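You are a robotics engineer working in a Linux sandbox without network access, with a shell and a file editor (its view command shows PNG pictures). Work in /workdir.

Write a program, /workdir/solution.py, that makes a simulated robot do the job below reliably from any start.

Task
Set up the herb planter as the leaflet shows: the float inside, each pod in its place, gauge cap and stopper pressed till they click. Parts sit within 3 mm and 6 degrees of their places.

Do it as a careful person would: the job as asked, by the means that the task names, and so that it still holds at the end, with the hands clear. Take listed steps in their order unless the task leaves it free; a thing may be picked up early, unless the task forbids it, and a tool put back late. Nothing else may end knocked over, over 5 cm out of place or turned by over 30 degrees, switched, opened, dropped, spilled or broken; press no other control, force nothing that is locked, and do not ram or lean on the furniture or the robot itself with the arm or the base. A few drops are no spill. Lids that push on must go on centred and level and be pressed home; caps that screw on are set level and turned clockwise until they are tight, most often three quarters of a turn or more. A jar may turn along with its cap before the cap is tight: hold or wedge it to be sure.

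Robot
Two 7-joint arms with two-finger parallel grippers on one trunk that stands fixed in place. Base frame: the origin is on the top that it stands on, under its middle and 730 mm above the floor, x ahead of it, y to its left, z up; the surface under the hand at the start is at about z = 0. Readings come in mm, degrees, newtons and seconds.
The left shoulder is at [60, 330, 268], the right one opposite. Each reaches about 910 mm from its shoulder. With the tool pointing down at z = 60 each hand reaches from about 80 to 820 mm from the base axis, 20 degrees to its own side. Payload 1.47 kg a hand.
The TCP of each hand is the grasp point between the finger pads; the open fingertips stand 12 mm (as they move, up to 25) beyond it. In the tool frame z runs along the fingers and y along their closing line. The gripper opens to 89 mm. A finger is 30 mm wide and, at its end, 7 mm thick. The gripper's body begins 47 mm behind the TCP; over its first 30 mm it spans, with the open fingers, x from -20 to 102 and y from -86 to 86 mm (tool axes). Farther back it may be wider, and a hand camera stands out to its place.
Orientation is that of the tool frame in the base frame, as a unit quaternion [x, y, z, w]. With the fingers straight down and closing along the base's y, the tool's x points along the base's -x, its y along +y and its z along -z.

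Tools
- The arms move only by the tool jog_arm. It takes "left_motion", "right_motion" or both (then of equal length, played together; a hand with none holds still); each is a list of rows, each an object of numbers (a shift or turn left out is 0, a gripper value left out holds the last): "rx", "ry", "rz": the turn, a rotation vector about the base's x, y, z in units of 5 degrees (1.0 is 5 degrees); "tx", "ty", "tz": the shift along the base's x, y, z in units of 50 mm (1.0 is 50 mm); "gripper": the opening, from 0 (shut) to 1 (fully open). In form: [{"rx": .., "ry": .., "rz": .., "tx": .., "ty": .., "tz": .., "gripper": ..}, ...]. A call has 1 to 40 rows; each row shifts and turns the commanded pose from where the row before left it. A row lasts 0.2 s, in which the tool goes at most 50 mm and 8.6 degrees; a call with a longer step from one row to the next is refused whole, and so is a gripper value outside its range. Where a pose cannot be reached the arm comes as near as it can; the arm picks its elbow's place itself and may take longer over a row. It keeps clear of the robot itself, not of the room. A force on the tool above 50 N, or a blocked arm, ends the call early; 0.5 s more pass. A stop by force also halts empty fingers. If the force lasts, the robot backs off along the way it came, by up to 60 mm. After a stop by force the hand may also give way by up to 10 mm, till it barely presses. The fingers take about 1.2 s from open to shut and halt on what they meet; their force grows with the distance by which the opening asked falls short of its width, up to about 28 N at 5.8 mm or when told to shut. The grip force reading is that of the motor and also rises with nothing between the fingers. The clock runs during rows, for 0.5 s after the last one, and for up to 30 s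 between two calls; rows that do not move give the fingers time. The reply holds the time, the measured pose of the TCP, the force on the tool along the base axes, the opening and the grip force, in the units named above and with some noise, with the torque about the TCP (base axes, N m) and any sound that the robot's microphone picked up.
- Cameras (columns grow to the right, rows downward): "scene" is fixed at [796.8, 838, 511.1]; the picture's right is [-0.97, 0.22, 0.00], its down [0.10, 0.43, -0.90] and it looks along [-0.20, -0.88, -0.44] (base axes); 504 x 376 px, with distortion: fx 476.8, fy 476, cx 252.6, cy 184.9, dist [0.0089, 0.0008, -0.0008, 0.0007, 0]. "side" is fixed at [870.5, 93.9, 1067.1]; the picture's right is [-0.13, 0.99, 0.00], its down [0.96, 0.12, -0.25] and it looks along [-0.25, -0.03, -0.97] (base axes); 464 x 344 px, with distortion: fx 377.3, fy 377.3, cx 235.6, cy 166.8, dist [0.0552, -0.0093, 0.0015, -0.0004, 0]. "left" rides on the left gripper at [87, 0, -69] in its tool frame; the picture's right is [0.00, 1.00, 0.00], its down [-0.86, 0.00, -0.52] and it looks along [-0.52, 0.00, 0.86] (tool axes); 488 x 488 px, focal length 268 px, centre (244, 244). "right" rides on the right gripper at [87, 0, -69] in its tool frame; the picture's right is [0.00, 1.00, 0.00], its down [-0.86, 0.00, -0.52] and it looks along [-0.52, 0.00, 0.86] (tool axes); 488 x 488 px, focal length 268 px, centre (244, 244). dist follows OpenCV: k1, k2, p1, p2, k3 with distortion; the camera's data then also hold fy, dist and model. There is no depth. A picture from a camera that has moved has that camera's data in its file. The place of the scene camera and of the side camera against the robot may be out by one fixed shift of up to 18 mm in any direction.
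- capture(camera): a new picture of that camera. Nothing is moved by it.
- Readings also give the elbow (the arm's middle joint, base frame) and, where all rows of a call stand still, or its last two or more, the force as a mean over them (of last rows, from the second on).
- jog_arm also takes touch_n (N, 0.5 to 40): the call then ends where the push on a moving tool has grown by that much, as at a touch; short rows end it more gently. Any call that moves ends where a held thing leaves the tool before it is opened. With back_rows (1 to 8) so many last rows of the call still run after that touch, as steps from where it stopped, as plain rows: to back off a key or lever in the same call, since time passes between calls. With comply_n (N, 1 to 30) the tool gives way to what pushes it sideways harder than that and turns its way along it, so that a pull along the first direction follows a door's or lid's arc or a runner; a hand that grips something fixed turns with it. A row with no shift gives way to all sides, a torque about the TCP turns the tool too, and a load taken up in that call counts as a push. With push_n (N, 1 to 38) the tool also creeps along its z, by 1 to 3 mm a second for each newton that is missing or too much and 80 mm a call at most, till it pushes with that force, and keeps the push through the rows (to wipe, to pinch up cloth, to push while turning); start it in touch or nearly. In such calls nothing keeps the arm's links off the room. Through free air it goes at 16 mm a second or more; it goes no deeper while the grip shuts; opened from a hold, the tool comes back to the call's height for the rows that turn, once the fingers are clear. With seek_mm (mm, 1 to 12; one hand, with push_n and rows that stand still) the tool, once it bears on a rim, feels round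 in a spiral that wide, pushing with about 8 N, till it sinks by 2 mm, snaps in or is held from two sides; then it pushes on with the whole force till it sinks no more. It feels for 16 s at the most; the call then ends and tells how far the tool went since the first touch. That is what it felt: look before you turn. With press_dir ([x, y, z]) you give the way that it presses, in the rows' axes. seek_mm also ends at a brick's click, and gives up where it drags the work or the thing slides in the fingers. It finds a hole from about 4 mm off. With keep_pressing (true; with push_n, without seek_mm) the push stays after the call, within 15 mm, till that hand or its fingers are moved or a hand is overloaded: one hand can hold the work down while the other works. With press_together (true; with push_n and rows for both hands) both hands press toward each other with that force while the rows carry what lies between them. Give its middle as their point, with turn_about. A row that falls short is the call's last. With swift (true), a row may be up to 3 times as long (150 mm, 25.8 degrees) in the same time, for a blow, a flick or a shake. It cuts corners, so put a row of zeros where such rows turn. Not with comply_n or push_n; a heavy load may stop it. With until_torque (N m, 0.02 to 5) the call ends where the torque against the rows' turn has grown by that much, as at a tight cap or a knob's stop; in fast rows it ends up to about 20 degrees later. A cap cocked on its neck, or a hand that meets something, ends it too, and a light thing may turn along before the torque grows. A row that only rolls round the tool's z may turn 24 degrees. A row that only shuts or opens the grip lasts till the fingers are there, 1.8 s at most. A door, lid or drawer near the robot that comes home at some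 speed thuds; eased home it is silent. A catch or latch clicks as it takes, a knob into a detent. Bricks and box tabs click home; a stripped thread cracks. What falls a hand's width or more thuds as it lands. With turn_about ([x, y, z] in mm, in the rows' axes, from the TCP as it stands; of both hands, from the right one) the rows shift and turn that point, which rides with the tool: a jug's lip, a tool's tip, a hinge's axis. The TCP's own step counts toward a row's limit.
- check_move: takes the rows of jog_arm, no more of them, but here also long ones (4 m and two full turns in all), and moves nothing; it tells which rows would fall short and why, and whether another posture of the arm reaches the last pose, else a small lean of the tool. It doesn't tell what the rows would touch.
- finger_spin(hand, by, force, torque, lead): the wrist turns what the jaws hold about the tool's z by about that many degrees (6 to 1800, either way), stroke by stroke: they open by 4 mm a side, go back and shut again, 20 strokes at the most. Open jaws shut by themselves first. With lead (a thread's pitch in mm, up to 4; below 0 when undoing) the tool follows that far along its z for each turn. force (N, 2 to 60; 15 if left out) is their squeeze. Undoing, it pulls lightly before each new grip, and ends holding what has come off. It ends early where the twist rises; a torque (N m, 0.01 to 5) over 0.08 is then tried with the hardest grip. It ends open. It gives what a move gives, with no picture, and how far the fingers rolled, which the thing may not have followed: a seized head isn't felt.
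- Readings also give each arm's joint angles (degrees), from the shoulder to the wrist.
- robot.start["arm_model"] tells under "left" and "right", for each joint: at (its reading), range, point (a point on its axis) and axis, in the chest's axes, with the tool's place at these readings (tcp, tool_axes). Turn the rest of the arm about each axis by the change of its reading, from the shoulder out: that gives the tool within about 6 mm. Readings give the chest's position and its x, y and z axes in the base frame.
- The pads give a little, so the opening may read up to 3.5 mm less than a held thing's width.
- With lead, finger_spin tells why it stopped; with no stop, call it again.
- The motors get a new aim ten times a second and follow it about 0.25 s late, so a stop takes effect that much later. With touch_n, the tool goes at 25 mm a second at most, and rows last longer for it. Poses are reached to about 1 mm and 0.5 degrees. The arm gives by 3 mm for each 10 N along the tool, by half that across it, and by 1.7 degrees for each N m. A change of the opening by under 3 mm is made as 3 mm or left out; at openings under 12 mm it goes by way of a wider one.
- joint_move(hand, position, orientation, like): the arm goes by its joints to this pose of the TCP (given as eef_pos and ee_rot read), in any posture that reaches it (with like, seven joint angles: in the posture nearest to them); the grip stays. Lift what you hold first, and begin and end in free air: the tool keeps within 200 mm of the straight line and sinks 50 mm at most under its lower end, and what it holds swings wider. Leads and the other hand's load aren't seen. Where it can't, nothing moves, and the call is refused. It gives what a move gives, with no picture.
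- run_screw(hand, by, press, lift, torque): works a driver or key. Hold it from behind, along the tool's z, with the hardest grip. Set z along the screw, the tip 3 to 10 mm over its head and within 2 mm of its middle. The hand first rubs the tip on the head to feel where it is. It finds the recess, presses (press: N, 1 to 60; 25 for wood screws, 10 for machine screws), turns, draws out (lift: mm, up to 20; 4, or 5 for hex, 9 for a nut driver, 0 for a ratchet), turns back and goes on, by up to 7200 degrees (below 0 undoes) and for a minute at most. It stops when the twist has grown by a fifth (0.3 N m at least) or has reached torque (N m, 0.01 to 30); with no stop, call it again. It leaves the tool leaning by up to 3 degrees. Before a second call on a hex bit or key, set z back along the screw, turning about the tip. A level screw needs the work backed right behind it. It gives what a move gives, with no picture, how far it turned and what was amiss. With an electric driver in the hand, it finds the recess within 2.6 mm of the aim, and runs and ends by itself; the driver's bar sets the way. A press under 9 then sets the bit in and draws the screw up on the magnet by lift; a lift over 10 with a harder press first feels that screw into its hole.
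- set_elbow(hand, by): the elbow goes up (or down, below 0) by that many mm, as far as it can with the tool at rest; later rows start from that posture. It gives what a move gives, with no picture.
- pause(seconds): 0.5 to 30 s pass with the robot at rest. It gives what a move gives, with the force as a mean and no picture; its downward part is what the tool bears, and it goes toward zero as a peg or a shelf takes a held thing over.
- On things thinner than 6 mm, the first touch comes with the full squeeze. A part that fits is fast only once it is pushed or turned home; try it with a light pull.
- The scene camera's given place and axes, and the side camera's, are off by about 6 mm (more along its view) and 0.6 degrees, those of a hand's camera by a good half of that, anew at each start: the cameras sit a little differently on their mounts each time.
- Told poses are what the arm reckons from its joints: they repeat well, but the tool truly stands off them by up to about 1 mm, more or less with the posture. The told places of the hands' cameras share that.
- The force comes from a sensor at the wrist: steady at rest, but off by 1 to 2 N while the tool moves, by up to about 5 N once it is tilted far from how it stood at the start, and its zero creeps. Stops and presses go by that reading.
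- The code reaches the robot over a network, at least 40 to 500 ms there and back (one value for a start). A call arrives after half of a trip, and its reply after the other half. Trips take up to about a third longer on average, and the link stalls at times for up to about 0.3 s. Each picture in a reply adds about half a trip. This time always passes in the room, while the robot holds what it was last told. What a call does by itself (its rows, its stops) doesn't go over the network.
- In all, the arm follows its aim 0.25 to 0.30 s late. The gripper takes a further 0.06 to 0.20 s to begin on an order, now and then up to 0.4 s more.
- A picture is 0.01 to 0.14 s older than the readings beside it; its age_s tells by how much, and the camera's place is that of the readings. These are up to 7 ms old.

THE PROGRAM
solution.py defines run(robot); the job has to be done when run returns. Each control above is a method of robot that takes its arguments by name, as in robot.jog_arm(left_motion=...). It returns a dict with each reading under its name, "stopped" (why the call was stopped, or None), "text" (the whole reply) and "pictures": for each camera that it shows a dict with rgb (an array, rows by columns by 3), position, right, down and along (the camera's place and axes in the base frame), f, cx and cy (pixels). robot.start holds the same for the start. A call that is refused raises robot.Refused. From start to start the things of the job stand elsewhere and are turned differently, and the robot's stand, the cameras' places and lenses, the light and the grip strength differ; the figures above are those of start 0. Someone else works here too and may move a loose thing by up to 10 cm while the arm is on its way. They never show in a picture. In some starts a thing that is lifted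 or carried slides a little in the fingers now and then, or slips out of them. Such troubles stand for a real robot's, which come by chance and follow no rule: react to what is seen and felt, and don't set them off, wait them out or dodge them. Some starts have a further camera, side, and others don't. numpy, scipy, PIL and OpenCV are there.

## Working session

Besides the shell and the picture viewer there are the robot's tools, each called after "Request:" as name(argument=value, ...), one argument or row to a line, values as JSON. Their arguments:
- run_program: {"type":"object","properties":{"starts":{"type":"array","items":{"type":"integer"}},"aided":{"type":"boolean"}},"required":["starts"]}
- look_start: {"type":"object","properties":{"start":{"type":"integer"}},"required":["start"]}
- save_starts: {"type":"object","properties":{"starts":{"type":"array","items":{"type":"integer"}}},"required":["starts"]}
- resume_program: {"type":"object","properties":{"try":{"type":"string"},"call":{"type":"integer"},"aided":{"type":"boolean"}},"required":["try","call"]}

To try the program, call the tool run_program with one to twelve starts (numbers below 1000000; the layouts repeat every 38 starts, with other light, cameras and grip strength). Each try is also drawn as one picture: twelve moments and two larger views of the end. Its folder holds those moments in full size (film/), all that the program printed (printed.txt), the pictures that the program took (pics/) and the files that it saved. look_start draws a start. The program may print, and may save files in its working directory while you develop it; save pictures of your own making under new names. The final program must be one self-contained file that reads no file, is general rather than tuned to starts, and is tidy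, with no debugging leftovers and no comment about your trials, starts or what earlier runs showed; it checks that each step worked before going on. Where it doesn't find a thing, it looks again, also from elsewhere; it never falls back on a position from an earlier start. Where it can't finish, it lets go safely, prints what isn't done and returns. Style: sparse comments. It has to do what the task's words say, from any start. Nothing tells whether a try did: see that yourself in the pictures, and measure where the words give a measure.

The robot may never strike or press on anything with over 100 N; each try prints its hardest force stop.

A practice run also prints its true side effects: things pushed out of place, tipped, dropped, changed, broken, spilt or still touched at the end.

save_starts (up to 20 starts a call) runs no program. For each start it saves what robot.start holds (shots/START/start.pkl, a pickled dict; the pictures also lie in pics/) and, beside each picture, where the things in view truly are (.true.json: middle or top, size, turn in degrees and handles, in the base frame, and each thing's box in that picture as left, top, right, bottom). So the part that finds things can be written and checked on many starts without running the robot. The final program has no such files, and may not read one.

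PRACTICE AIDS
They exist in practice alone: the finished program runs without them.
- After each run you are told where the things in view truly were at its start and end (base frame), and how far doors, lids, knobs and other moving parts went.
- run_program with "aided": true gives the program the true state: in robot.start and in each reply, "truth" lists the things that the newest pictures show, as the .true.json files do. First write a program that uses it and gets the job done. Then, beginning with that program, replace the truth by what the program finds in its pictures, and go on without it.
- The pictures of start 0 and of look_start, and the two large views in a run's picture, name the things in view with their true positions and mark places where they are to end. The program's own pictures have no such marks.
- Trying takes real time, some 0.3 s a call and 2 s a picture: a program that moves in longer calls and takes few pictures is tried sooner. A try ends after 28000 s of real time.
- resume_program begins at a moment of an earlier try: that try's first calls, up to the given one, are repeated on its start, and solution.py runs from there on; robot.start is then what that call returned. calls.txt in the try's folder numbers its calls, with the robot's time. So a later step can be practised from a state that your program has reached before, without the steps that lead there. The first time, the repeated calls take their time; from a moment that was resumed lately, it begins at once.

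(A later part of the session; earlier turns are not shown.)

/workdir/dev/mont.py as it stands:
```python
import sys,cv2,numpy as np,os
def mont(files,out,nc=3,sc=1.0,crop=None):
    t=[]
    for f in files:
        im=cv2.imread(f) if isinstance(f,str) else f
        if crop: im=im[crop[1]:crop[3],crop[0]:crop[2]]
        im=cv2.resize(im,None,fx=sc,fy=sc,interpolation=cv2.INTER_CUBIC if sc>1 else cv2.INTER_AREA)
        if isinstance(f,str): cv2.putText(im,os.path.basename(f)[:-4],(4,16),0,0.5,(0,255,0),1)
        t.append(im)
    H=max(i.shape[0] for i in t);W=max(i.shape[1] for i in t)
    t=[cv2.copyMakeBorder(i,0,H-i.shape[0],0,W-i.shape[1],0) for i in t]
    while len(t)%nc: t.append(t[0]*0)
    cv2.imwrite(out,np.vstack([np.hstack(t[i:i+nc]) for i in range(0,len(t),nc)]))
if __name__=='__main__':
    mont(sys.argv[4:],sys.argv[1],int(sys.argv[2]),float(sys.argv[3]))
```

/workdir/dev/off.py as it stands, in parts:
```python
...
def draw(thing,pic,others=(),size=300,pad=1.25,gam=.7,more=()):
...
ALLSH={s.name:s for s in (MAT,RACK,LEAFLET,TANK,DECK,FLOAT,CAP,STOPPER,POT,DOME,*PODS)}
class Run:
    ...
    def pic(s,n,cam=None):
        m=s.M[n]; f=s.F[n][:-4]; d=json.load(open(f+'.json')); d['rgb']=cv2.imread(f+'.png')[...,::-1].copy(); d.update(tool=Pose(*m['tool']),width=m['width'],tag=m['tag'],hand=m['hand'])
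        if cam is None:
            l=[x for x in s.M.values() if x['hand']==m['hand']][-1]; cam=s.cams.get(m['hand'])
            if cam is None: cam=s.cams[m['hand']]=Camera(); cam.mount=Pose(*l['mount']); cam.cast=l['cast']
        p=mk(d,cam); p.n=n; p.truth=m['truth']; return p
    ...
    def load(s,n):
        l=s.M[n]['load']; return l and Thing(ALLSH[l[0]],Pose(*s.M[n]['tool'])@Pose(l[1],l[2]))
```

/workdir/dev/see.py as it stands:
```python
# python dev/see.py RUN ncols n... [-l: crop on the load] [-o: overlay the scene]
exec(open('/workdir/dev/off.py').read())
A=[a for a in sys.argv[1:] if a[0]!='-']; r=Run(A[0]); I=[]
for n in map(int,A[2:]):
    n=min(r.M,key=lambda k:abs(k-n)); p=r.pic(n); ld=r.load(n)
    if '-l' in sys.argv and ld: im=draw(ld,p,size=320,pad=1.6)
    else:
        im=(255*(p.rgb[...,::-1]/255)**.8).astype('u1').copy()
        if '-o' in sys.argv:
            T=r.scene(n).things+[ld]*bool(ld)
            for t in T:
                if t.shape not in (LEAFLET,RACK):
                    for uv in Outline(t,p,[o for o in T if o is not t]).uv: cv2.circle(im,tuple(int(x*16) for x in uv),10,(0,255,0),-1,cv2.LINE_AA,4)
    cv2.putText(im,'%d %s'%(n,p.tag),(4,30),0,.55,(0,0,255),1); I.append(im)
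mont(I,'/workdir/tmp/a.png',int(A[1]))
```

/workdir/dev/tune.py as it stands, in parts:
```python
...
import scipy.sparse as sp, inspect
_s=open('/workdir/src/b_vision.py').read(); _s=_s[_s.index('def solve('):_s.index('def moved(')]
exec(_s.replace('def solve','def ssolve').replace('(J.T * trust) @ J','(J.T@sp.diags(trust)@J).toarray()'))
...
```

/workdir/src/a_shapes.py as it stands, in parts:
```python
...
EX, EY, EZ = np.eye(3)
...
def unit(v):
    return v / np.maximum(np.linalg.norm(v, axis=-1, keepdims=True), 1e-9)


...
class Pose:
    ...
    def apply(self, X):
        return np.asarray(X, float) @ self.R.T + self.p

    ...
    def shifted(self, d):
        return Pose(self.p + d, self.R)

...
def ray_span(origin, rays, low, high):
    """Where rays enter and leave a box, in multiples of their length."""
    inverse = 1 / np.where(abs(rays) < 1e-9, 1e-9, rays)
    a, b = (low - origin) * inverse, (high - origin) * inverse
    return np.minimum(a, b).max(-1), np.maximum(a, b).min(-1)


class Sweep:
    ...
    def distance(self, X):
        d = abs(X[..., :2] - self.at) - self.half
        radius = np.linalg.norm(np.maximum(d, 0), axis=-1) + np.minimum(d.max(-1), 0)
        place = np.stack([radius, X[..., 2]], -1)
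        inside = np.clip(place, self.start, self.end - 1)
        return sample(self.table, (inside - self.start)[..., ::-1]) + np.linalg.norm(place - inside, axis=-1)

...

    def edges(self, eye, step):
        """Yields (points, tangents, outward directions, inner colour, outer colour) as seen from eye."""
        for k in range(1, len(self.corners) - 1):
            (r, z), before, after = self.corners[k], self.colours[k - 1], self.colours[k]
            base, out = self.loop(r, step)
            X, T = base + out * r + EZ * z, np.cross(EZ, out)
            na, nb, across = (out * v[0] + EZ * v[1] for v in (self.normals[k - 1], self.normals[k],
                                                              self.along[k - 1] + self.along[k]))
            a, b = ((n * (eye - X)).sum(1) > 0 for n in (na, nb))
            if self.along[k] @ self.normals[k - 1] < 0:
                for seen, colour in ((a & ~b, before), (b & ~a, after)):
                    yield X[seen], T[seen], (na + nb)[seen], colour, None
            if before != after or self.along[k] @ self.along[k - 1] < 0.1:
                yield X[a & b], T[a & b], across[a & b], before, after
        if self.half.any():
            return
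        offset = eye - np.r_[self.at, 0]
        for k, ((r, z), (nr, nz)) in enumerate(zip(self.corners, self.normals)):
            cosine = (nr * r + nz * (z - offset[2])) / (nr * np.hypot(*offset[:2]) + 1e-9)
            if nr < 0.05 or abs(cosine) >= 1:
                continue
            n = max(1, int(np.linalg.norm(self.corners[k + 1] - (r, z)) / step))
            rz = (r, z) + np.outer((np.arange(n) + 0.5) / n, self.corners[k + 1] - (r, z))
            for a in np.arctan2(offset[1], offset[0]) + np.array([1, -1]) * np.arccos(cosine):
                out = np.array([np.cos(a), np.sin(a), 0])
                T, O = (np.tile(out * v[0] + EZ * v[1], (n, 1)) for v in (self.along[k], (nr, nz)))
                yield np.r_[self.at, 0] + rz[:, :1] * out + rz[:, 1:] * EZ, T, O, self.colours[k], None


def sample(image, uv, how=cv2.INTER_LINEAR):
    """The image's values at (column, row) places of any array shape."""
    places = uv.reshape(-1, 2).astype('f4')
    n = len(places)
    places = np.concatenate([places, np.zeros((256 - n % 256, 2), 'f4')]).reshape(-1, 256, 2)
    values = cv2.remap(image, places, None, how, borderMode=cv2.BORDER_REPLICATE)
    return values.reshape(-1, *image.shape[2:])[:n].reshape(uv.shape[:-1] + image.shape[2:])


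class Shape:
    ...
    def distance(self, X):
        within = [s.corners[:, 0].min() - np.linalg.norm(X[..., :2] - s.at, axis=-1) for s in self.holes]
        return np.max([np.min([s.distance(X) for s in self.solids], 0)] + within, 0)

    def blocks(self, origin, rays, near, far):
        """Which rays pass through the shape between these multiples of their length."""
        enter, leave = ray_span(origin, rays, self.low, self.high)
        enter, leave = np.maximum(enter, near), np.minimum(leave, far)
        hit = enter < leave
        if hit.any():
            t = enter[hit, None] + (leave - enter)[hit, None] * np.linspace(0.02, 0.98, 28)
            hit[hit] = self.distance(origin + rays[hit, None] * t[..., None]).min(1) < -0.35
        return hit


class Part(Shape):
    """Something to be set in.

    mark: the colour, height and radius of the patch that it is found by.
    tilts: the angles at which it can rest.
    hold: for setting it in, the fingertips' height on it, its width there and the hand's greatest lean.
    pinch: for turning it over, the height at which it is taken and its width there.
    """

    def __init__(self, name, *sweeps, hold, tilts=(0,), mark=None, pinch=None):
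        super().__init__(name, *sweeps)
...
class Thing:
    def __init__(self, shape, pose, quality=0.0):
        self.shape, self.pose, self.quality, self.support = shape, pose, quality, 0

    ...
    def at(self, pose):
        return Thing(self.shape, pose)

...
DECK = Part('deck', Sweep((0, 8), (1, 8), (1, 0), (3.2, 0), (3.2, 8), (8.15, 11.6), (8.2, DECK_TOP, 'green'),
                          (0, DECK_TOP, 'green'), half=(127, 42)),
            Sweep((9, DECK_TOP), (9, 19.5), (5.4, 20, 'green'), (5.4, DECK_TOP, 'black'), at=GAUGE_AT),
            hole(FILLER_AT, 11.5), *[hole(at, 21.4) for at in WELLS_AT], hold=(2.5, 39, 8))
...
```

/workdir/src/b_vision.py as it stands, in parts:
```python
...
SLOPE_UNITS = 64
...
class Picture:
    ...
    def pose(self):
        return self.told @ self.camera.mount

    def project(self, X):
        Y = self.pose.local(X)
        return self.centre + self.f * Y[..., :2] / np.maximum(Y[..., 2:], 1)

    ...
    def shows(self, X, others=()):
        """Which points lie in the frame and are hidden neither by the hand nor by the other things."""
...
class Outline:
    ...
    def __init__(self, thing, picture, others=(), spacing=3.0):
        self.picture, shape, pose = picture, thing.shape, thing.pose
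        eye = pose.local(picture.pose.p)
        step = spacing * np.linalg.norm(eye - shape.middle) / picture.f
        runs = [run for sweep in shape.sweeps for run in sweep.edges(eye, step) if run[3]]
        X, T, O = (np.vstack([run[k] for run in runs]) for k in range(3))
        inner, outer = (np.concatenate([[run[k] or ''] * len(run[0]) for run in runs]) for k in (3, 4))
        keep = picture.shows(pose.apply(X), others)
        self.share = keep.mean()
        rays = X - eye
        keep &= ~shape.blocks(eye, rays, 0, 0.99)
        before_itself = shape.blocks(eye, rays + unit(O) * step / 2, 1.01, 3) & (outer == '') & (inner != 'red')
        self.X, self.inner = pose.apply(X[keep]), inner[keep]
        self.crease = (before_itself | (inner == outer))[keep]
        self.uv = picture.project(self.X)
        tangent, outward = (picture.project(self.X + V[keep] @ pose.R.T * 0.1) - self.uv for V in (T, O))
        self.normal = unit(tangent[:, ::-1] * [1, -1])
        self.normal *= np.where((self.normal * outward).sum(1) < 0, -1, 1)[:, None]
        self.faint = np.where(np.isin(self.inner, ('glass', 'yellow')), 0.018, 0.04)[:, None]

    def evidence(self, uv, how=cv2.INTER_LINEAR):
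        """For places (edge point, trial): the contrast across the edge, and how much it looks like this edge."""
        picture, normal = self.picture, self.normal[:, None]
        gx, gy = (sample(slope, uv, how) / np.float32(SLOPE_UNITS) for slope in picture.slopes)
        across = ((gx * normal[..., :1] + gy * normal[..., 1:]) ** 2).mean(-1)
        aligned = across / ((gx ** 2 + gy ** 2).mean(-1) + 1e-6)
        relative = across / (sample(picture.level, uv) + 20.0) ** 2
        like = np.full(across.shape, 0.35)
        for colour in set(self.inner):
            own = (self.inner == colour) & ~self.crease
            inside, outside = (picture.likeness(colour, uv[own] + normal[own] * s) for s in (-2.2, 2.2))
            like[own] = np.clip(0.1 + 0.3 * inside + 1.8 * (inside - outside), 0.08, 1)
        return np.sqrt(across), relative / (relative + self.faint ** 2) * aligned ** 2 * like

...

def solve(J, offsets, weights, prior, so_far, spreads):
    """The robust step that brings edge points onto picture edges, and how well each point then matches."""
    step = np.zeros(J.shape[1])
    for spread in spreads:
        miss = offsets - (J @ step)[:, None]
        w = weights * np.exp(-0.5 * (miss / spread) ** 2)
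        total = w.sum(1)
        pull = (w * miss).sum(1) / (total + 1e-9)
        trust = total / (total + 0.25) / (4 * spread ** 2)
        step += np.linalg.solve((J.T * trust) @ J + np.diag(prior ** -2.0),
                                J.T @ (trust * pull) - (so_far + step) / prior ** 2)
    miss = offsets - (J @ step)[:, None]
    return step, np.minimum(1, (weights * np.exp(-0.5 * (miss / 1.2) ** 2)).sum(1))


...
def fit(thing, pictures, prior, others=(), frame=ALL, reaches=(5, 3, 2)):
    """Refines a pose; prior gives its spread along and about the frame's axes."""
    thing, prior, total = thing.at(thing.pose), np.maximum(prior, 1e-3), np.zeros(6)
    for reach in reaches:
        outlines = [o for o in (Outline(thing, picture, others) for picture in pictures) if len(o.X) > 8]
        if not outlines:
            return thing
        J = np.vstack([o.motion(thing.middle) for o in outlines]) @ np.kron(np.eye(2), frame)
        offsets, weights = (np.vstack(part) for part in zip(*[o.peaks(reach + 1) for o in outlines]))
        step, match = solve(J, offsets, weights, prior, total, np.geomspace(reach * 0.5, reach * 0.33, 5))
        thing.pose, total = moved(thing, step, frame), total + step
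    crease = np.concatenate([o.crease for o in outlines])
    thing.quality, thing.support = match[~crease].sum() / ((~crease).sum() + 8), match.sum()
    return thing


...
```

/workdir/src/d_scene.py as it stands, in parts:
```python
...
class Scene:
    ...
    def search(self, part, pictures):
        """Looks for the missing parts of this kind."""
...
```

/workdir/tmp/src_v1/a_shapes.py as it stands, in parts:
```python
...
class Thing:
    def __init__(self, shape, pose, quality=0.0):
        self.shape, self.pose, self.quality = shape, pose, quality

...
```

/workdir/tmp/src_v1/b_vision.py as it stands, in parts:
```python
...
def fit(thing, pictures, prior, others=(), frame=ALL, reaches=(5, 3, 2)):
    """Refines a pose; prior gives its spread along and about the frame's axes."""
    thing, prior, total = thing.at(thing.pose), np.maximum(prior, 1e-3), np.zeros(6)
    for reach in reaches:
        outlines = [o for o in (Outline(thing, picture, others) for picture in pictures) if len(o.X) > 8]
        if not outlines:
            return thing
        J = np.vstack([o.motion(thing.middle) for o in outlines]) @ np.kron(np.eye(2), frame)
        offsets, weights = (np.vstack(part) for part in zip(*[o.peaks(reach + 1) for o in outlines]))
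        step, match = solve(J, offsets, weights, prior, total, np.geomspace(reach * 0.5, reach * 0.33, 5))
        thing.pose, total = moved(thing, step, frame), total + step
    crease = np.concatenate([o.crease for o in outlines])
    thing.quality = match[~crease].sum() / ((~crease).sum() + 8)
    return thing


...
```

```bash
cd /workdir; t(){ awk -v a=$2 -v b=$3 '$1>=a && $1<=b && !/^       /' runs/018_start$1/trace.txt | cut -c1-160; echo; }; t 150 82 105; t 150 240 420 | grep -v 'load q\|jog_arm\|held\|let go'; t 122 375 445; grep -c . runs/018_start121/trace.txt;  t 130 96 140
```

```text
  83     planter q0.79 d [-0.3  0.1 -0. ] 0.06 err[ 0.6 -0.6 -0.
  83     confirm q0.59 [ 0.7  0.  -0. ] tilt 0.0 err[-0.6 -0.6  0. ]
  83     confirm q0.60 [ 0.7  0.  -0.5] tilt 0.1 err[-0.6 -0.6  0. ]
  83 == step 1 deck t=171 real 354 cpu 71
  87 take deck@[ 610.1 -329.8   18. ] t0 q0.84 err[ 0.1 -0.8 -0. ] right lean 0->0 twist -2->146 gap 20 
  98     held w37.5 [-0.3  0.2 -0.5] q [ 12.  30. -11. 109.   8.  42.  -3.]
 100     load q0.43 d [-0.  -0.2 -0.7] turn [ 0.  -0.2  0. ] err[ 1.1 -0.2  0.9]
 100     planter q0.27 d [-0.   0.2  0. ] 0.08 err[ 0.6 -0.4  0.
 100     planter q0.34 d [ 2.1 -0.4  0. ] -0.99 err[ 2.7 -1.   0.
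 100 SETBACK the planter is not where it was
 100 recover
 103     load q0.57 d [-0.   0.1  0.8] turn [-0.1  0.1  0. ] err[ 0.2 -0.2  0.4]
 105     jog_arm {'touch_n': 4} [ 699.9 -282.4   33.1] F [ 0.5  0.6 -0.3] w37.5 stopped in row 14 (right hand): touch 
 105     let go [ 700.3 -299.5    7.8] tilt 0.0

 246     planter q0.85 d [-0.  -0.4 -0. ] 0.04 err[ 0.3 -0.7 -0.
 246 stock 
 246 == step 1 deck t=466 real 627 cpu 99
 250 take deck@[ 700.4 -301.1   18. ] t0 q0.81 err[ 0.4 -1.1 -0. ] right lean 0->0 twist -31->147 gap 20 
 255 SETBACK the deck has moved
 255 recover
 284     GONE deck@[ 700.3 -301.4   18. ] t0 q0.05 err[ 49.3 -27.4  -0. ]
 284     planter q0.80 d [ 0.1  0.1 -0. ] 0.01 err[ 0.4 -0.5 -0.
 284 stock 
 284 == step 1 deck t=527 real 681 cpu 109
 288 take deck@[ 651.5 -275.    18. ] t0 q0.84 err[ 0.5 -1.  -0. ] right lean 8->8 twist -33->147 gap 20 
 302     planter q0.31 d [ 0.1 -0.2 -0. ] 0.08 err[ 0.5 -0.7 -0.
 302     planter q0.29 d [ 2.2 -1.1 -0. ] 1.31 err[ 2.6 -1.7 -0.
 302 SETBACK the planter is not where it was
 302 recover
 340     planter q0.83 d [ 0.1  0.3 -0. ] -0.05 err[ 0.6 -0.3 -0.
 340 stock 
 340 == step 1 deck t=631 real 785 cpu 116
 344 take deck@[ 700.8 -300.5   18. ] t0 q0.80 err[ 0.8 -0.5 -0. ] right lean 0->0 twist -2->147 gap 20 
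 357     planter q0.22 d [-0.2 -0.2 -0. ] -0.00 err[ 0.3 -0.4 -0.
 357     planter q0.30 d [ 1.9 -0.7 -0. ] -1.19 err[ 2.4 -1.  -0.
 357 SETBACK the planter is not where it was
 357 recover
 394     planter q0.85 d [-0.4 -0.1 -0. ] 0.00 err[ 0.1 -0.3 -0.
 394 stock 
 394 == step 1 deck t=727 real 874 cpu 123
 398 take deck@[ 700.  -299.6   18. ] t0 q0.80 err[ 0.  -0.6 -0. ] right lean 0->0 twist -1->147 gap 20 
 411     planter q0.30 d [ 0.4 -0.1  0. ] -0.03 err[ 0.5 -0.5  0.
 411     planter q0.37 d [ 4.3 -0.2 -0. ] -0.04 err[ 4.4 -0.5 -0.
 411 SETBACK the planter is not where it was
 411 recover

 377     held w31.6 [ 0.1  0.5 -0.2] q [ 14. -10. -24. 163.  -9.  27.  -1.]
 379     load q0.28 d [-0.  -0.1 -1. ] turn [ 0. -0. -0.] err[ 0.5 -1.1  0.6]
 381     jog_arm {'touch_n': 4} [596.9 345.4  38.7] F [-0.2 -0.6  0.8] w31.6 stopped in row 14 (left hand): touch 
 381     let go [647.8 346.7  21.2] tilt 84.2
 384 == step 8 mint pod t=772 real 974 cpu 101
 391 take mint pod@[608.7 346.4  23.9] t84 q0.59 err[-0.3  0.4 -0.1] left lean 52->32 twist 1->-59 gap 18 to [595. 345.  47.] t0
 403     held w31.6 [-0.3 -0.8 -0.3] q [ 11.  35. -13. 144.  -3. -51.   9.]
 403 SETBACK there is no way to carry the mint pod
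 403 recover
 406     load q0.59 d [-0.   0.1 -0.2] turn [-0. -0.  0.] err[-0.8  0.5 -0. ]
 408     jog_arm {'touch_n': 4} [595.7 343.2  35.9] F [0.  0.1 1. ] w31.6 stopped in row 14 (left hand): touch 
 408     let go [646.9 345.4  19.9] tilt 84.1
 439     planter q0.71 d [-0.1  0.1  0. ] 0.28 err[-0.7  0.3  0.
 439 stock 
 439 == step 8 mint pod t=867 real 1065 cpu 107
 444 take mint pod@[609.1 343.9  23.9] t84 q0.58 err[ 0.1 -0.1 -0.1] left lean 52->32 twist -0->-59 gap 18 to [595. 345.  47.] t0

356
  96     held w37.6 [ 0.1 -0.3 -0.7] q [15. 36.  0. 97.  0. 47.  6.]
  98     load q0.50 d [-0.1  0.1 -0.4] turn [-0.1  0.  -0. ] err[ 0.6 -0.8  0.8]
  98     planter q0.29 d [-0.5  0.2 -0. ] 0.33 err[ 0.6  0.4 -0.
  98     planter q0.32 d [ 1.7 -0.5 -0. ] -0.86 err[ 2.8 -0.3 -0.
  98 SETBACK the planter is not where it was
  98 recover
 101     load q0.57 d [ 0.  -0.1  0.5] turn [ 0.  0. -0.] err[ 0.6 -1.  -0.4]
 103     jog_arm {'touch_n': 4} [ 698.2 -223.4   33.5] F [-1.1  0.5  0.8] w37.6 stopped in row 15 (right hand): touch 
 103     let go [ 700.5 -239.8    8.3] tilt 0.1
 137     planter q0.89 d [ 0.1  0.1 -0. ] 0.39 err[ 1.2  0.3 -0.
 137 stock 
 137 == step 1 deck t=266 real 426 cpu 74
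```

```bash
cd /workdir; OMP_NUM_THREADS=1 python dev/see.py 018_start150 2 100 302 -o; cp tmp/a.png tmp/b1.png; OMP_NUM_THREADS=1 python dev/see.py 018_start119 4 586 588 590 416 -l; python -c "
import cv2,numpy as np
a=cv2.imread('tmp/b1.png');b=cv2.imread('tmp/a.png');w=max(a.shape[1],b.shape[1]);cv2.imwrite('tmp/a.png',np.vstack([np.pad(x,((0,0),(0,w-x.shape[1]),(0,0))) for x in (a,b)]))"
```

```text
(no output)
```

View /workdir/tmp/a.png

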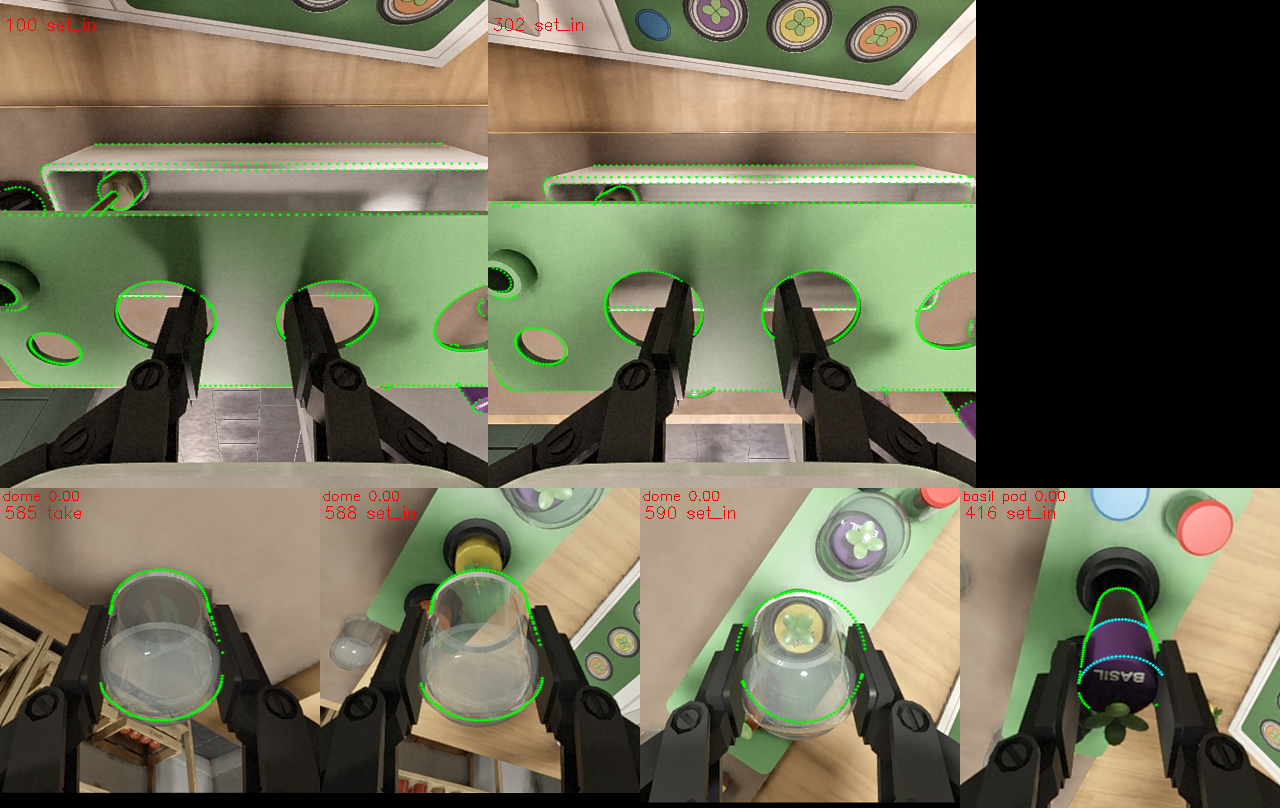

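```bash
cd /workdir; cat > dev/stat.py <<'E'
import sys,re,glob,pickle,numpy as np,collections
np.set_printoptions(precision=2,suppress=True,linewidth=170)
T=collections.defaultdict(list); Q=collections.defaultdict(list); F=collections.defaultdict(list)
for f in sorted(g for r in sys.argv[1:] for g in glob.glob(f'/workdir/runs/{r}_*/trace.txt')):
    part=None; n=0; inp=False
    for l in open(f):
        m=re.search(r'== step (\d+) (.*?) t=',l)
        if m: part=m[2].split()[-1]; n=0
        if '== inspect' in l: part='insp'
        m=re.search(r"'touch_n': 4} \[(.*?)\]",l)
        if m and abs(float(m[1].split()[0]))<50: n+=1
        m=re.search(r"let go \[(.*?)\]",l)
        if m and abs(float(m[1].split()[0]))<50: T[part].append((n,float(m[1].split()[2]))); n=0
        m=re.search(r"confirm q(\S+)",l)
        if m: Q[part].append(float(m[1]))
        m=re.search(r"planter q(\S+)",l)
        if m: Q['planter@'+str(part)].append(float(m[1]))
        m=re.search(r"'push_n': (\d+).*snap",l)
        if m: F[part].append(int(m[1]))
for k,v in T.items(): print(k,'touches',''.join(str(min(n,9)) for n,_ in v),'z',np.percentile([z for _,z in v],[0,25,50,75,100]))
for k,v in Q.items(): print(k,np.percentile(v,[0,5,50]),end='; ')
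print(dict(F))
E
python dev/stat.py 016 018; python - <<'E'
import pickle,glob,numpy as np
np.set_printoptions(precision=2,suppress=True)
for f in sorted(glob.glob('/workdir/runs/018_*/moves.pkl')):
    M=pickle.load(open(f,'rb')); 
    for side in('left','right'):
        e=np.array([np.r_[m[4]-m[3],m[5]] for m in M if m[1]==side]); e=e[abs(e).max(1)<3]; print(f[-13:-10],side[0],len(e),e.mean(0)[:3],e.std(0),end=' | ')
    print()
E
python - <<'E'
import pickle,numpy as np
M=pickle.load(open('/workdir/runs/016_start18/meta.pkl','rb'))
for m in M:
    if m['n']==158: print([t for t in m['truth'] if 'gauge' in t['name']], np.degrees(np.arccos((m['tool'][1]@m['load'][2])[2,2])))
E
```

```text
float touches 111011111 z [-1.7  0.2  0.5  1.6  2.7]
deck touches 111111181 z [0.  0.1 0.5 0.6 4.2]
cap touches 111111231 z [0.8 1.3 1.5 1.7 1.9]
stopper touches 311111111 z [0.9 1.5 1.6 1.7 2. ]
pot touches 111111111111110111111111111 z [-1.1  0.1  0.2  0.4  0.9]
pod touches 111111111111111111100111111 z [-0.8  0.2  0.6  0.8  3.1]
dome touches 120131132111021111101110111 z [-3.6  -1.35  0.9   1.2   3.9 ]
planter@None [0.72 0.77 0.88]; planter@float [0.58 0.59 0.75]; float [0.52 0.53 0.58]; planter@deck [0.22 0.23 0.74]; deck [0.59 0.62 0.73]; planter@cap [0.53 0.55 0.68]; cap [0.28 0.32 0.47]; planter@stopper [0.56 0.57 0.68]; stopper [0.57 0.6  0.71]; planter@pot [0.57 0.63 0.76]; pot [0.69 0.73 0.78]; planter@pod [0.53 0.6  0.71]; pod [0.49 0.53 0.67]; planter@dome [0.47 0.48 0.62]; dome [0.5  0.53 0.61]; planter@insp [0.5  0.54 0.66]; insp [0.3  0.44 0.62]; {'cap': [14, 22, 14, 30, 22, 22, 22, 22, 14], 'stopper': [22, 22, 14, 14, 14, 14, 22, 22, 22]}
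114 l 81 [ 0.01  0.01 -0.  ] [0.42 0.32 0.42 0.14 0.14 0.16] | 114 r 47 [-0.07 -0.02  0.05] [0.37 0.32 0.31 0.12 0.14 0.17] | 
115 l 75 [-0.04  0.    0.06] [0.43 0.4  0.34 0.17 0.16 0.16] | 115 r 55 [ 0.   -0.   -0.03] [0.34 0.42 0.46 0.15 0.13 0.16] | 
116 l 49 [-0.06  0.04 -0.04] [0.36 0.32 0.45 0.17 0.11 0.12] | 116 r 77 [-0.07 -0.03 -0.06] [0.39 0.36 0.4  0.13 0.14 0.16] | 
119 l 142 [-0.04 -0.02  0.01] [0.46 0.42 0.38 0.16 0.16 0.17] | 119 r 39 [ 0.08  0.02 -0.01] [0.31 0.34 0.33 0.09 0.13 0.17] | 
121 l 79 [-0.03  0.01 -0.06] [0.4  0.39 0.33 0.14 0.17 0.16] | 121 r 89 [-0.09 -0.01 -0.05] [0.52 0.42 0.42 0.15 0.15 0.18] | 
122 l 78 [-0.03  0.05 -0.03] [0.4  0.4  0.42 0.13 0.12 0.13] | 122 r 63 [-0.02  0.07 -0.02] [0.46 0.41 0.37 0.15 0.18 0.15] | 
130 l 83 [-0.04  0.    0.05] [0.4  0.35 0.37 0.15 0.15 0.16] | 130 r 62 [0.03 0.03 0.  ] [0.49 0.31 0.36 0.17 0.13 0.15] | 
150 l 71 [-0.03  0.06 -0.06] [0.43 0.4  0.36 0.12 0.15 0.14] | 150 r 113 [ 0.02 -0.03 -0.  ] [0.54 0.37 0.38 0.11 0.12 0.16] | 
[{'name': 'gauge cap', 'centre': [684.0, 358.0, 144.0], 'size': [26.0, 26.0, 34.0], 'yaw': 81.0, 'tilt': 1, 'foot_top_z': [127.0, 161.0]}] 0.4943285563794397
```

```bash
cd /workdir; cp -r src tmp/src_v2; python - <<'E'
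def sub(f,a,b):
    s=open(f).read(); assert s.count(a)==1,(f,a,s.count(a)); open(f,'w').write(s.replace(a,b))
f='src/a_shapes.py'
sub(f,"self.shape, self.pose, self.quality, self.support = shape, pose, quality, 0","self.shape, self.pose, self.quality = shape, pose, quality")
sub(f,'''        return hit


class Part''','''        return hit

    def edges(self, eye, step):
        """The edges seen from eye: points, tangents, outward directions, colours, and which are mere creases."""
        runs = [run for sweep in self.sweeps for run in sweep.edges(eye, step) if run[3]]
        X, T, O = (np.vstack([run[k] for run in runs]) for k in range(3))
        inner, outer = (np.concatenate([[run[k] or ''] * len(run[0]) for run in runs]) for k in (3, 4))
        before_itself = self.blocks(eye, X - eye + unit(O) * step / 2, 1.01, 3) & (outer == '') & (inner != 'red')
        seen = ~self.blocks(eye, X - eye, 0, 0.99)
        return [values[seen] for values in (X, T, O, inner, before_itself | (inner == outer))]


class Part''')
sub(f,"def sample(image","def sample(image")
sub(f,"        runs = [run for sweep in self.sweeps for run in sweep.edges(eye, step)","        runs = [run for sweep in self.sweeps for run in sweep.runs(eye, step)")
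sub(f,'''    def edges(self, eye, step):
        """Yields (points''','''    def runs(self, eye, step):
        """Yields edges as (points''')
f='src/b_vision.py'
s=open(f).read()
a=s.index("        runs = [run for sweep in shape.sweeps"); b=s.index("        self.uv = picture.project(self.X)")
s=s[:a]+'''        X, T, O, inner, crease = shape.edges(eye, step)
        keep = picture.shows(pose.apply(X), others)
        self.X, self.inner, self.crease = pose.apply(X[keep]), inner[keep], crease[keep]
'''+s[b:]
s=s.replace("np.isin(self.inner, ('glass', 'yellow'))","np.isin(self.inner, ('glass', 'yellow', ''))")
s=s.replace('''        like = np.full(across.shape, 0.35)
        for colour in set(self.inner):''','''        like = np.where(self.crease[:, None], 0.35, np.ones(across.shape))
        for colour in set(self.inner) - {''}:''')
s=s.replace("    thing.quality, thing.support = match[~crease].sum() / ((~crease).sum() + 8), match.sum()\n","    thing.quality = match[~crease].sum() / ((~crease).sum() + 8)\n")
s=s.replace('''def solve(J''','''class Sketch:
    """The edges that one picture shows on a thing, kept as points on it; it can be fitted like a shape."""

    def __init__(self, thing, picture):
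        shape, lens = thing.shape, thing.pose.inverse @ picture.pose
        uv = np.argwhere(cv2.Canny(*picture.slopes, SLOPE_UNITS, 2.5 * SLOPE_UNITS, L2gradient=True))[::2, ::-1] + 0.0
        rays = np.c_[(uv - picture.centre) / picture.f, np.ones(len(uv))] @ lens.R.T
        enter, leave = ray_span(lens.p, rays, shape.low - 2, shape.high + 2)
        uv, rays, enter, leave = (values[enter < leave] for values in (uv, rays, enter, leave))
        depths = np.linspace(enter, leave, 60, axis=1)
        gaps = np.maximum(shape.distance(lens.p + rays[:, None] * depths[..., None]), 0)
        depth = depths[range(len(uv)), gaps.argmin(1), None]
        slopes = np.stack([sample(slope, uv) for slope in picture.slopes], 2).astype(float)
        normal = np.linalg.svd(slopes)[2][:, 0]
        O, T = (np.pad(v, ((0, 0), (0, 1))) @ lens.R.T for v in (normal, normal[:, ::-1] * [1, -1]))
        X = lens.p + rays * depth
        keep = (gaps.min(1) < 1.5) & np.all([picture.shows(thing.pose.apply(X + O * s)) for s in (-1, 1)], 0)
        self.middle, self.found = shape.middle, (X[keep], T[keep], O[keep])

    def edges(self, eye, step):
        n = len(self.found[0])
        return *self.found, np.full(n, ''), np.zeros(n, bool)


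def solve(J''')
open(f,'w').write(s)
E
cat > tmp/s1.py <<'E'
exec(open('dev/off.py').read())
def cases(runs):
    for run in runs:
        r=Run(run); ref=None
        for n,m in r.M.items():
            if m['load'] and m['tag']=='take': ref=n
            elif m['load'] and ref: yield r,ref,n
            elif not m['load']: ref=None
def centred(r,n):
    m=r.M[n]; l=m['load']; t=Thing(ALLSH[l[0]],Pose(l[1],l[2]))
    y=t.pose.apply((-17,0,0) if t.shape is DECK else t.shape.middle)[1]
    return t.at(t.pose.shifted(-EY*y))
RUNS=sorted(os.path.basename(d) for d in glob.glob('runs/018_*'))
if __name__=='__main__':
    import collections; S=collections.defaultdict(list); I=[]
    for r,ref,n in cases(RUNS):
        L=centred(r,ref); p0,p=r.pic(ref),r.pic(n); sk=Sketch(L.at(p0.tool@L.pose),p0); t=Thing(sk,p.tool@L.pose)
        f=fit(t,[p],(2,.1,3,.05,4,.05),frame=p.tool.R,reaches=(3,2)); d=np.linalg.norm(L.at(f.pose).cloud-L.at(t.pose).cloud,axis=1).max()
        S[L.shape.name].append((f.quality,d,len(sk.found[0])))
        if len(S[L.shape.name])==3:
            for q in (p0,p):
                sk.size=L.shape.size*(.6 if L.shape is DECK else 1); sk.name=L.shape.name; I.append(draw(Thing(sk,q.tool@L.pose,f.quality),q,size=240,pad=1.4))
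    for k,v in S.items(): v=np.array(v); print(k,len(v),'q',np.percentile(v[:,0],[0,10,50]),'d',np.percentile(v[:,1],[50,90,100]),'n',np.percentile(v[:,2],[0,50]))
    mont(I,'tmp/a.png',6)
E
OMP_NUM_THREADS=1 python tmp/s1.py
```

```text
float 16 q [0.39 0.42 0.47] d [0.91 1.47 2.17] n [214.  230.5]
deck 42 q [0.2  0.22 0.26] d [0.63 1.17 1.49] n [2033. 8566.]
gauge cap 30 q [0.31 0.4  0.42] d [0.59 2.03 5.71] n [450.  536.5]
stopper 16 q [0.42 0.43 0.47] d [0.5  0.78 0.86] n [254.  345.5]
net pot 48 q [0.45 0.49 0.56] d [0.45 0.79 1.17] n [491.  761.5]
basil pod 16 q [0.34 0.38 0.55] d [0.73 1.15 5.61] n [561.  687.5]
mint pod 21 q [0.31 0.39 0.49] d [0.52 1.01 4.19] n [660. 736.]
thyme pod 17 q [0.45 0.47 0.55] d [0.43 0.7  0.84] n [572. 805.]
dome 53 q [0.31 0.37 0.4 ] d [0.54 0.92 1.82] n [1634. 2001.]
```

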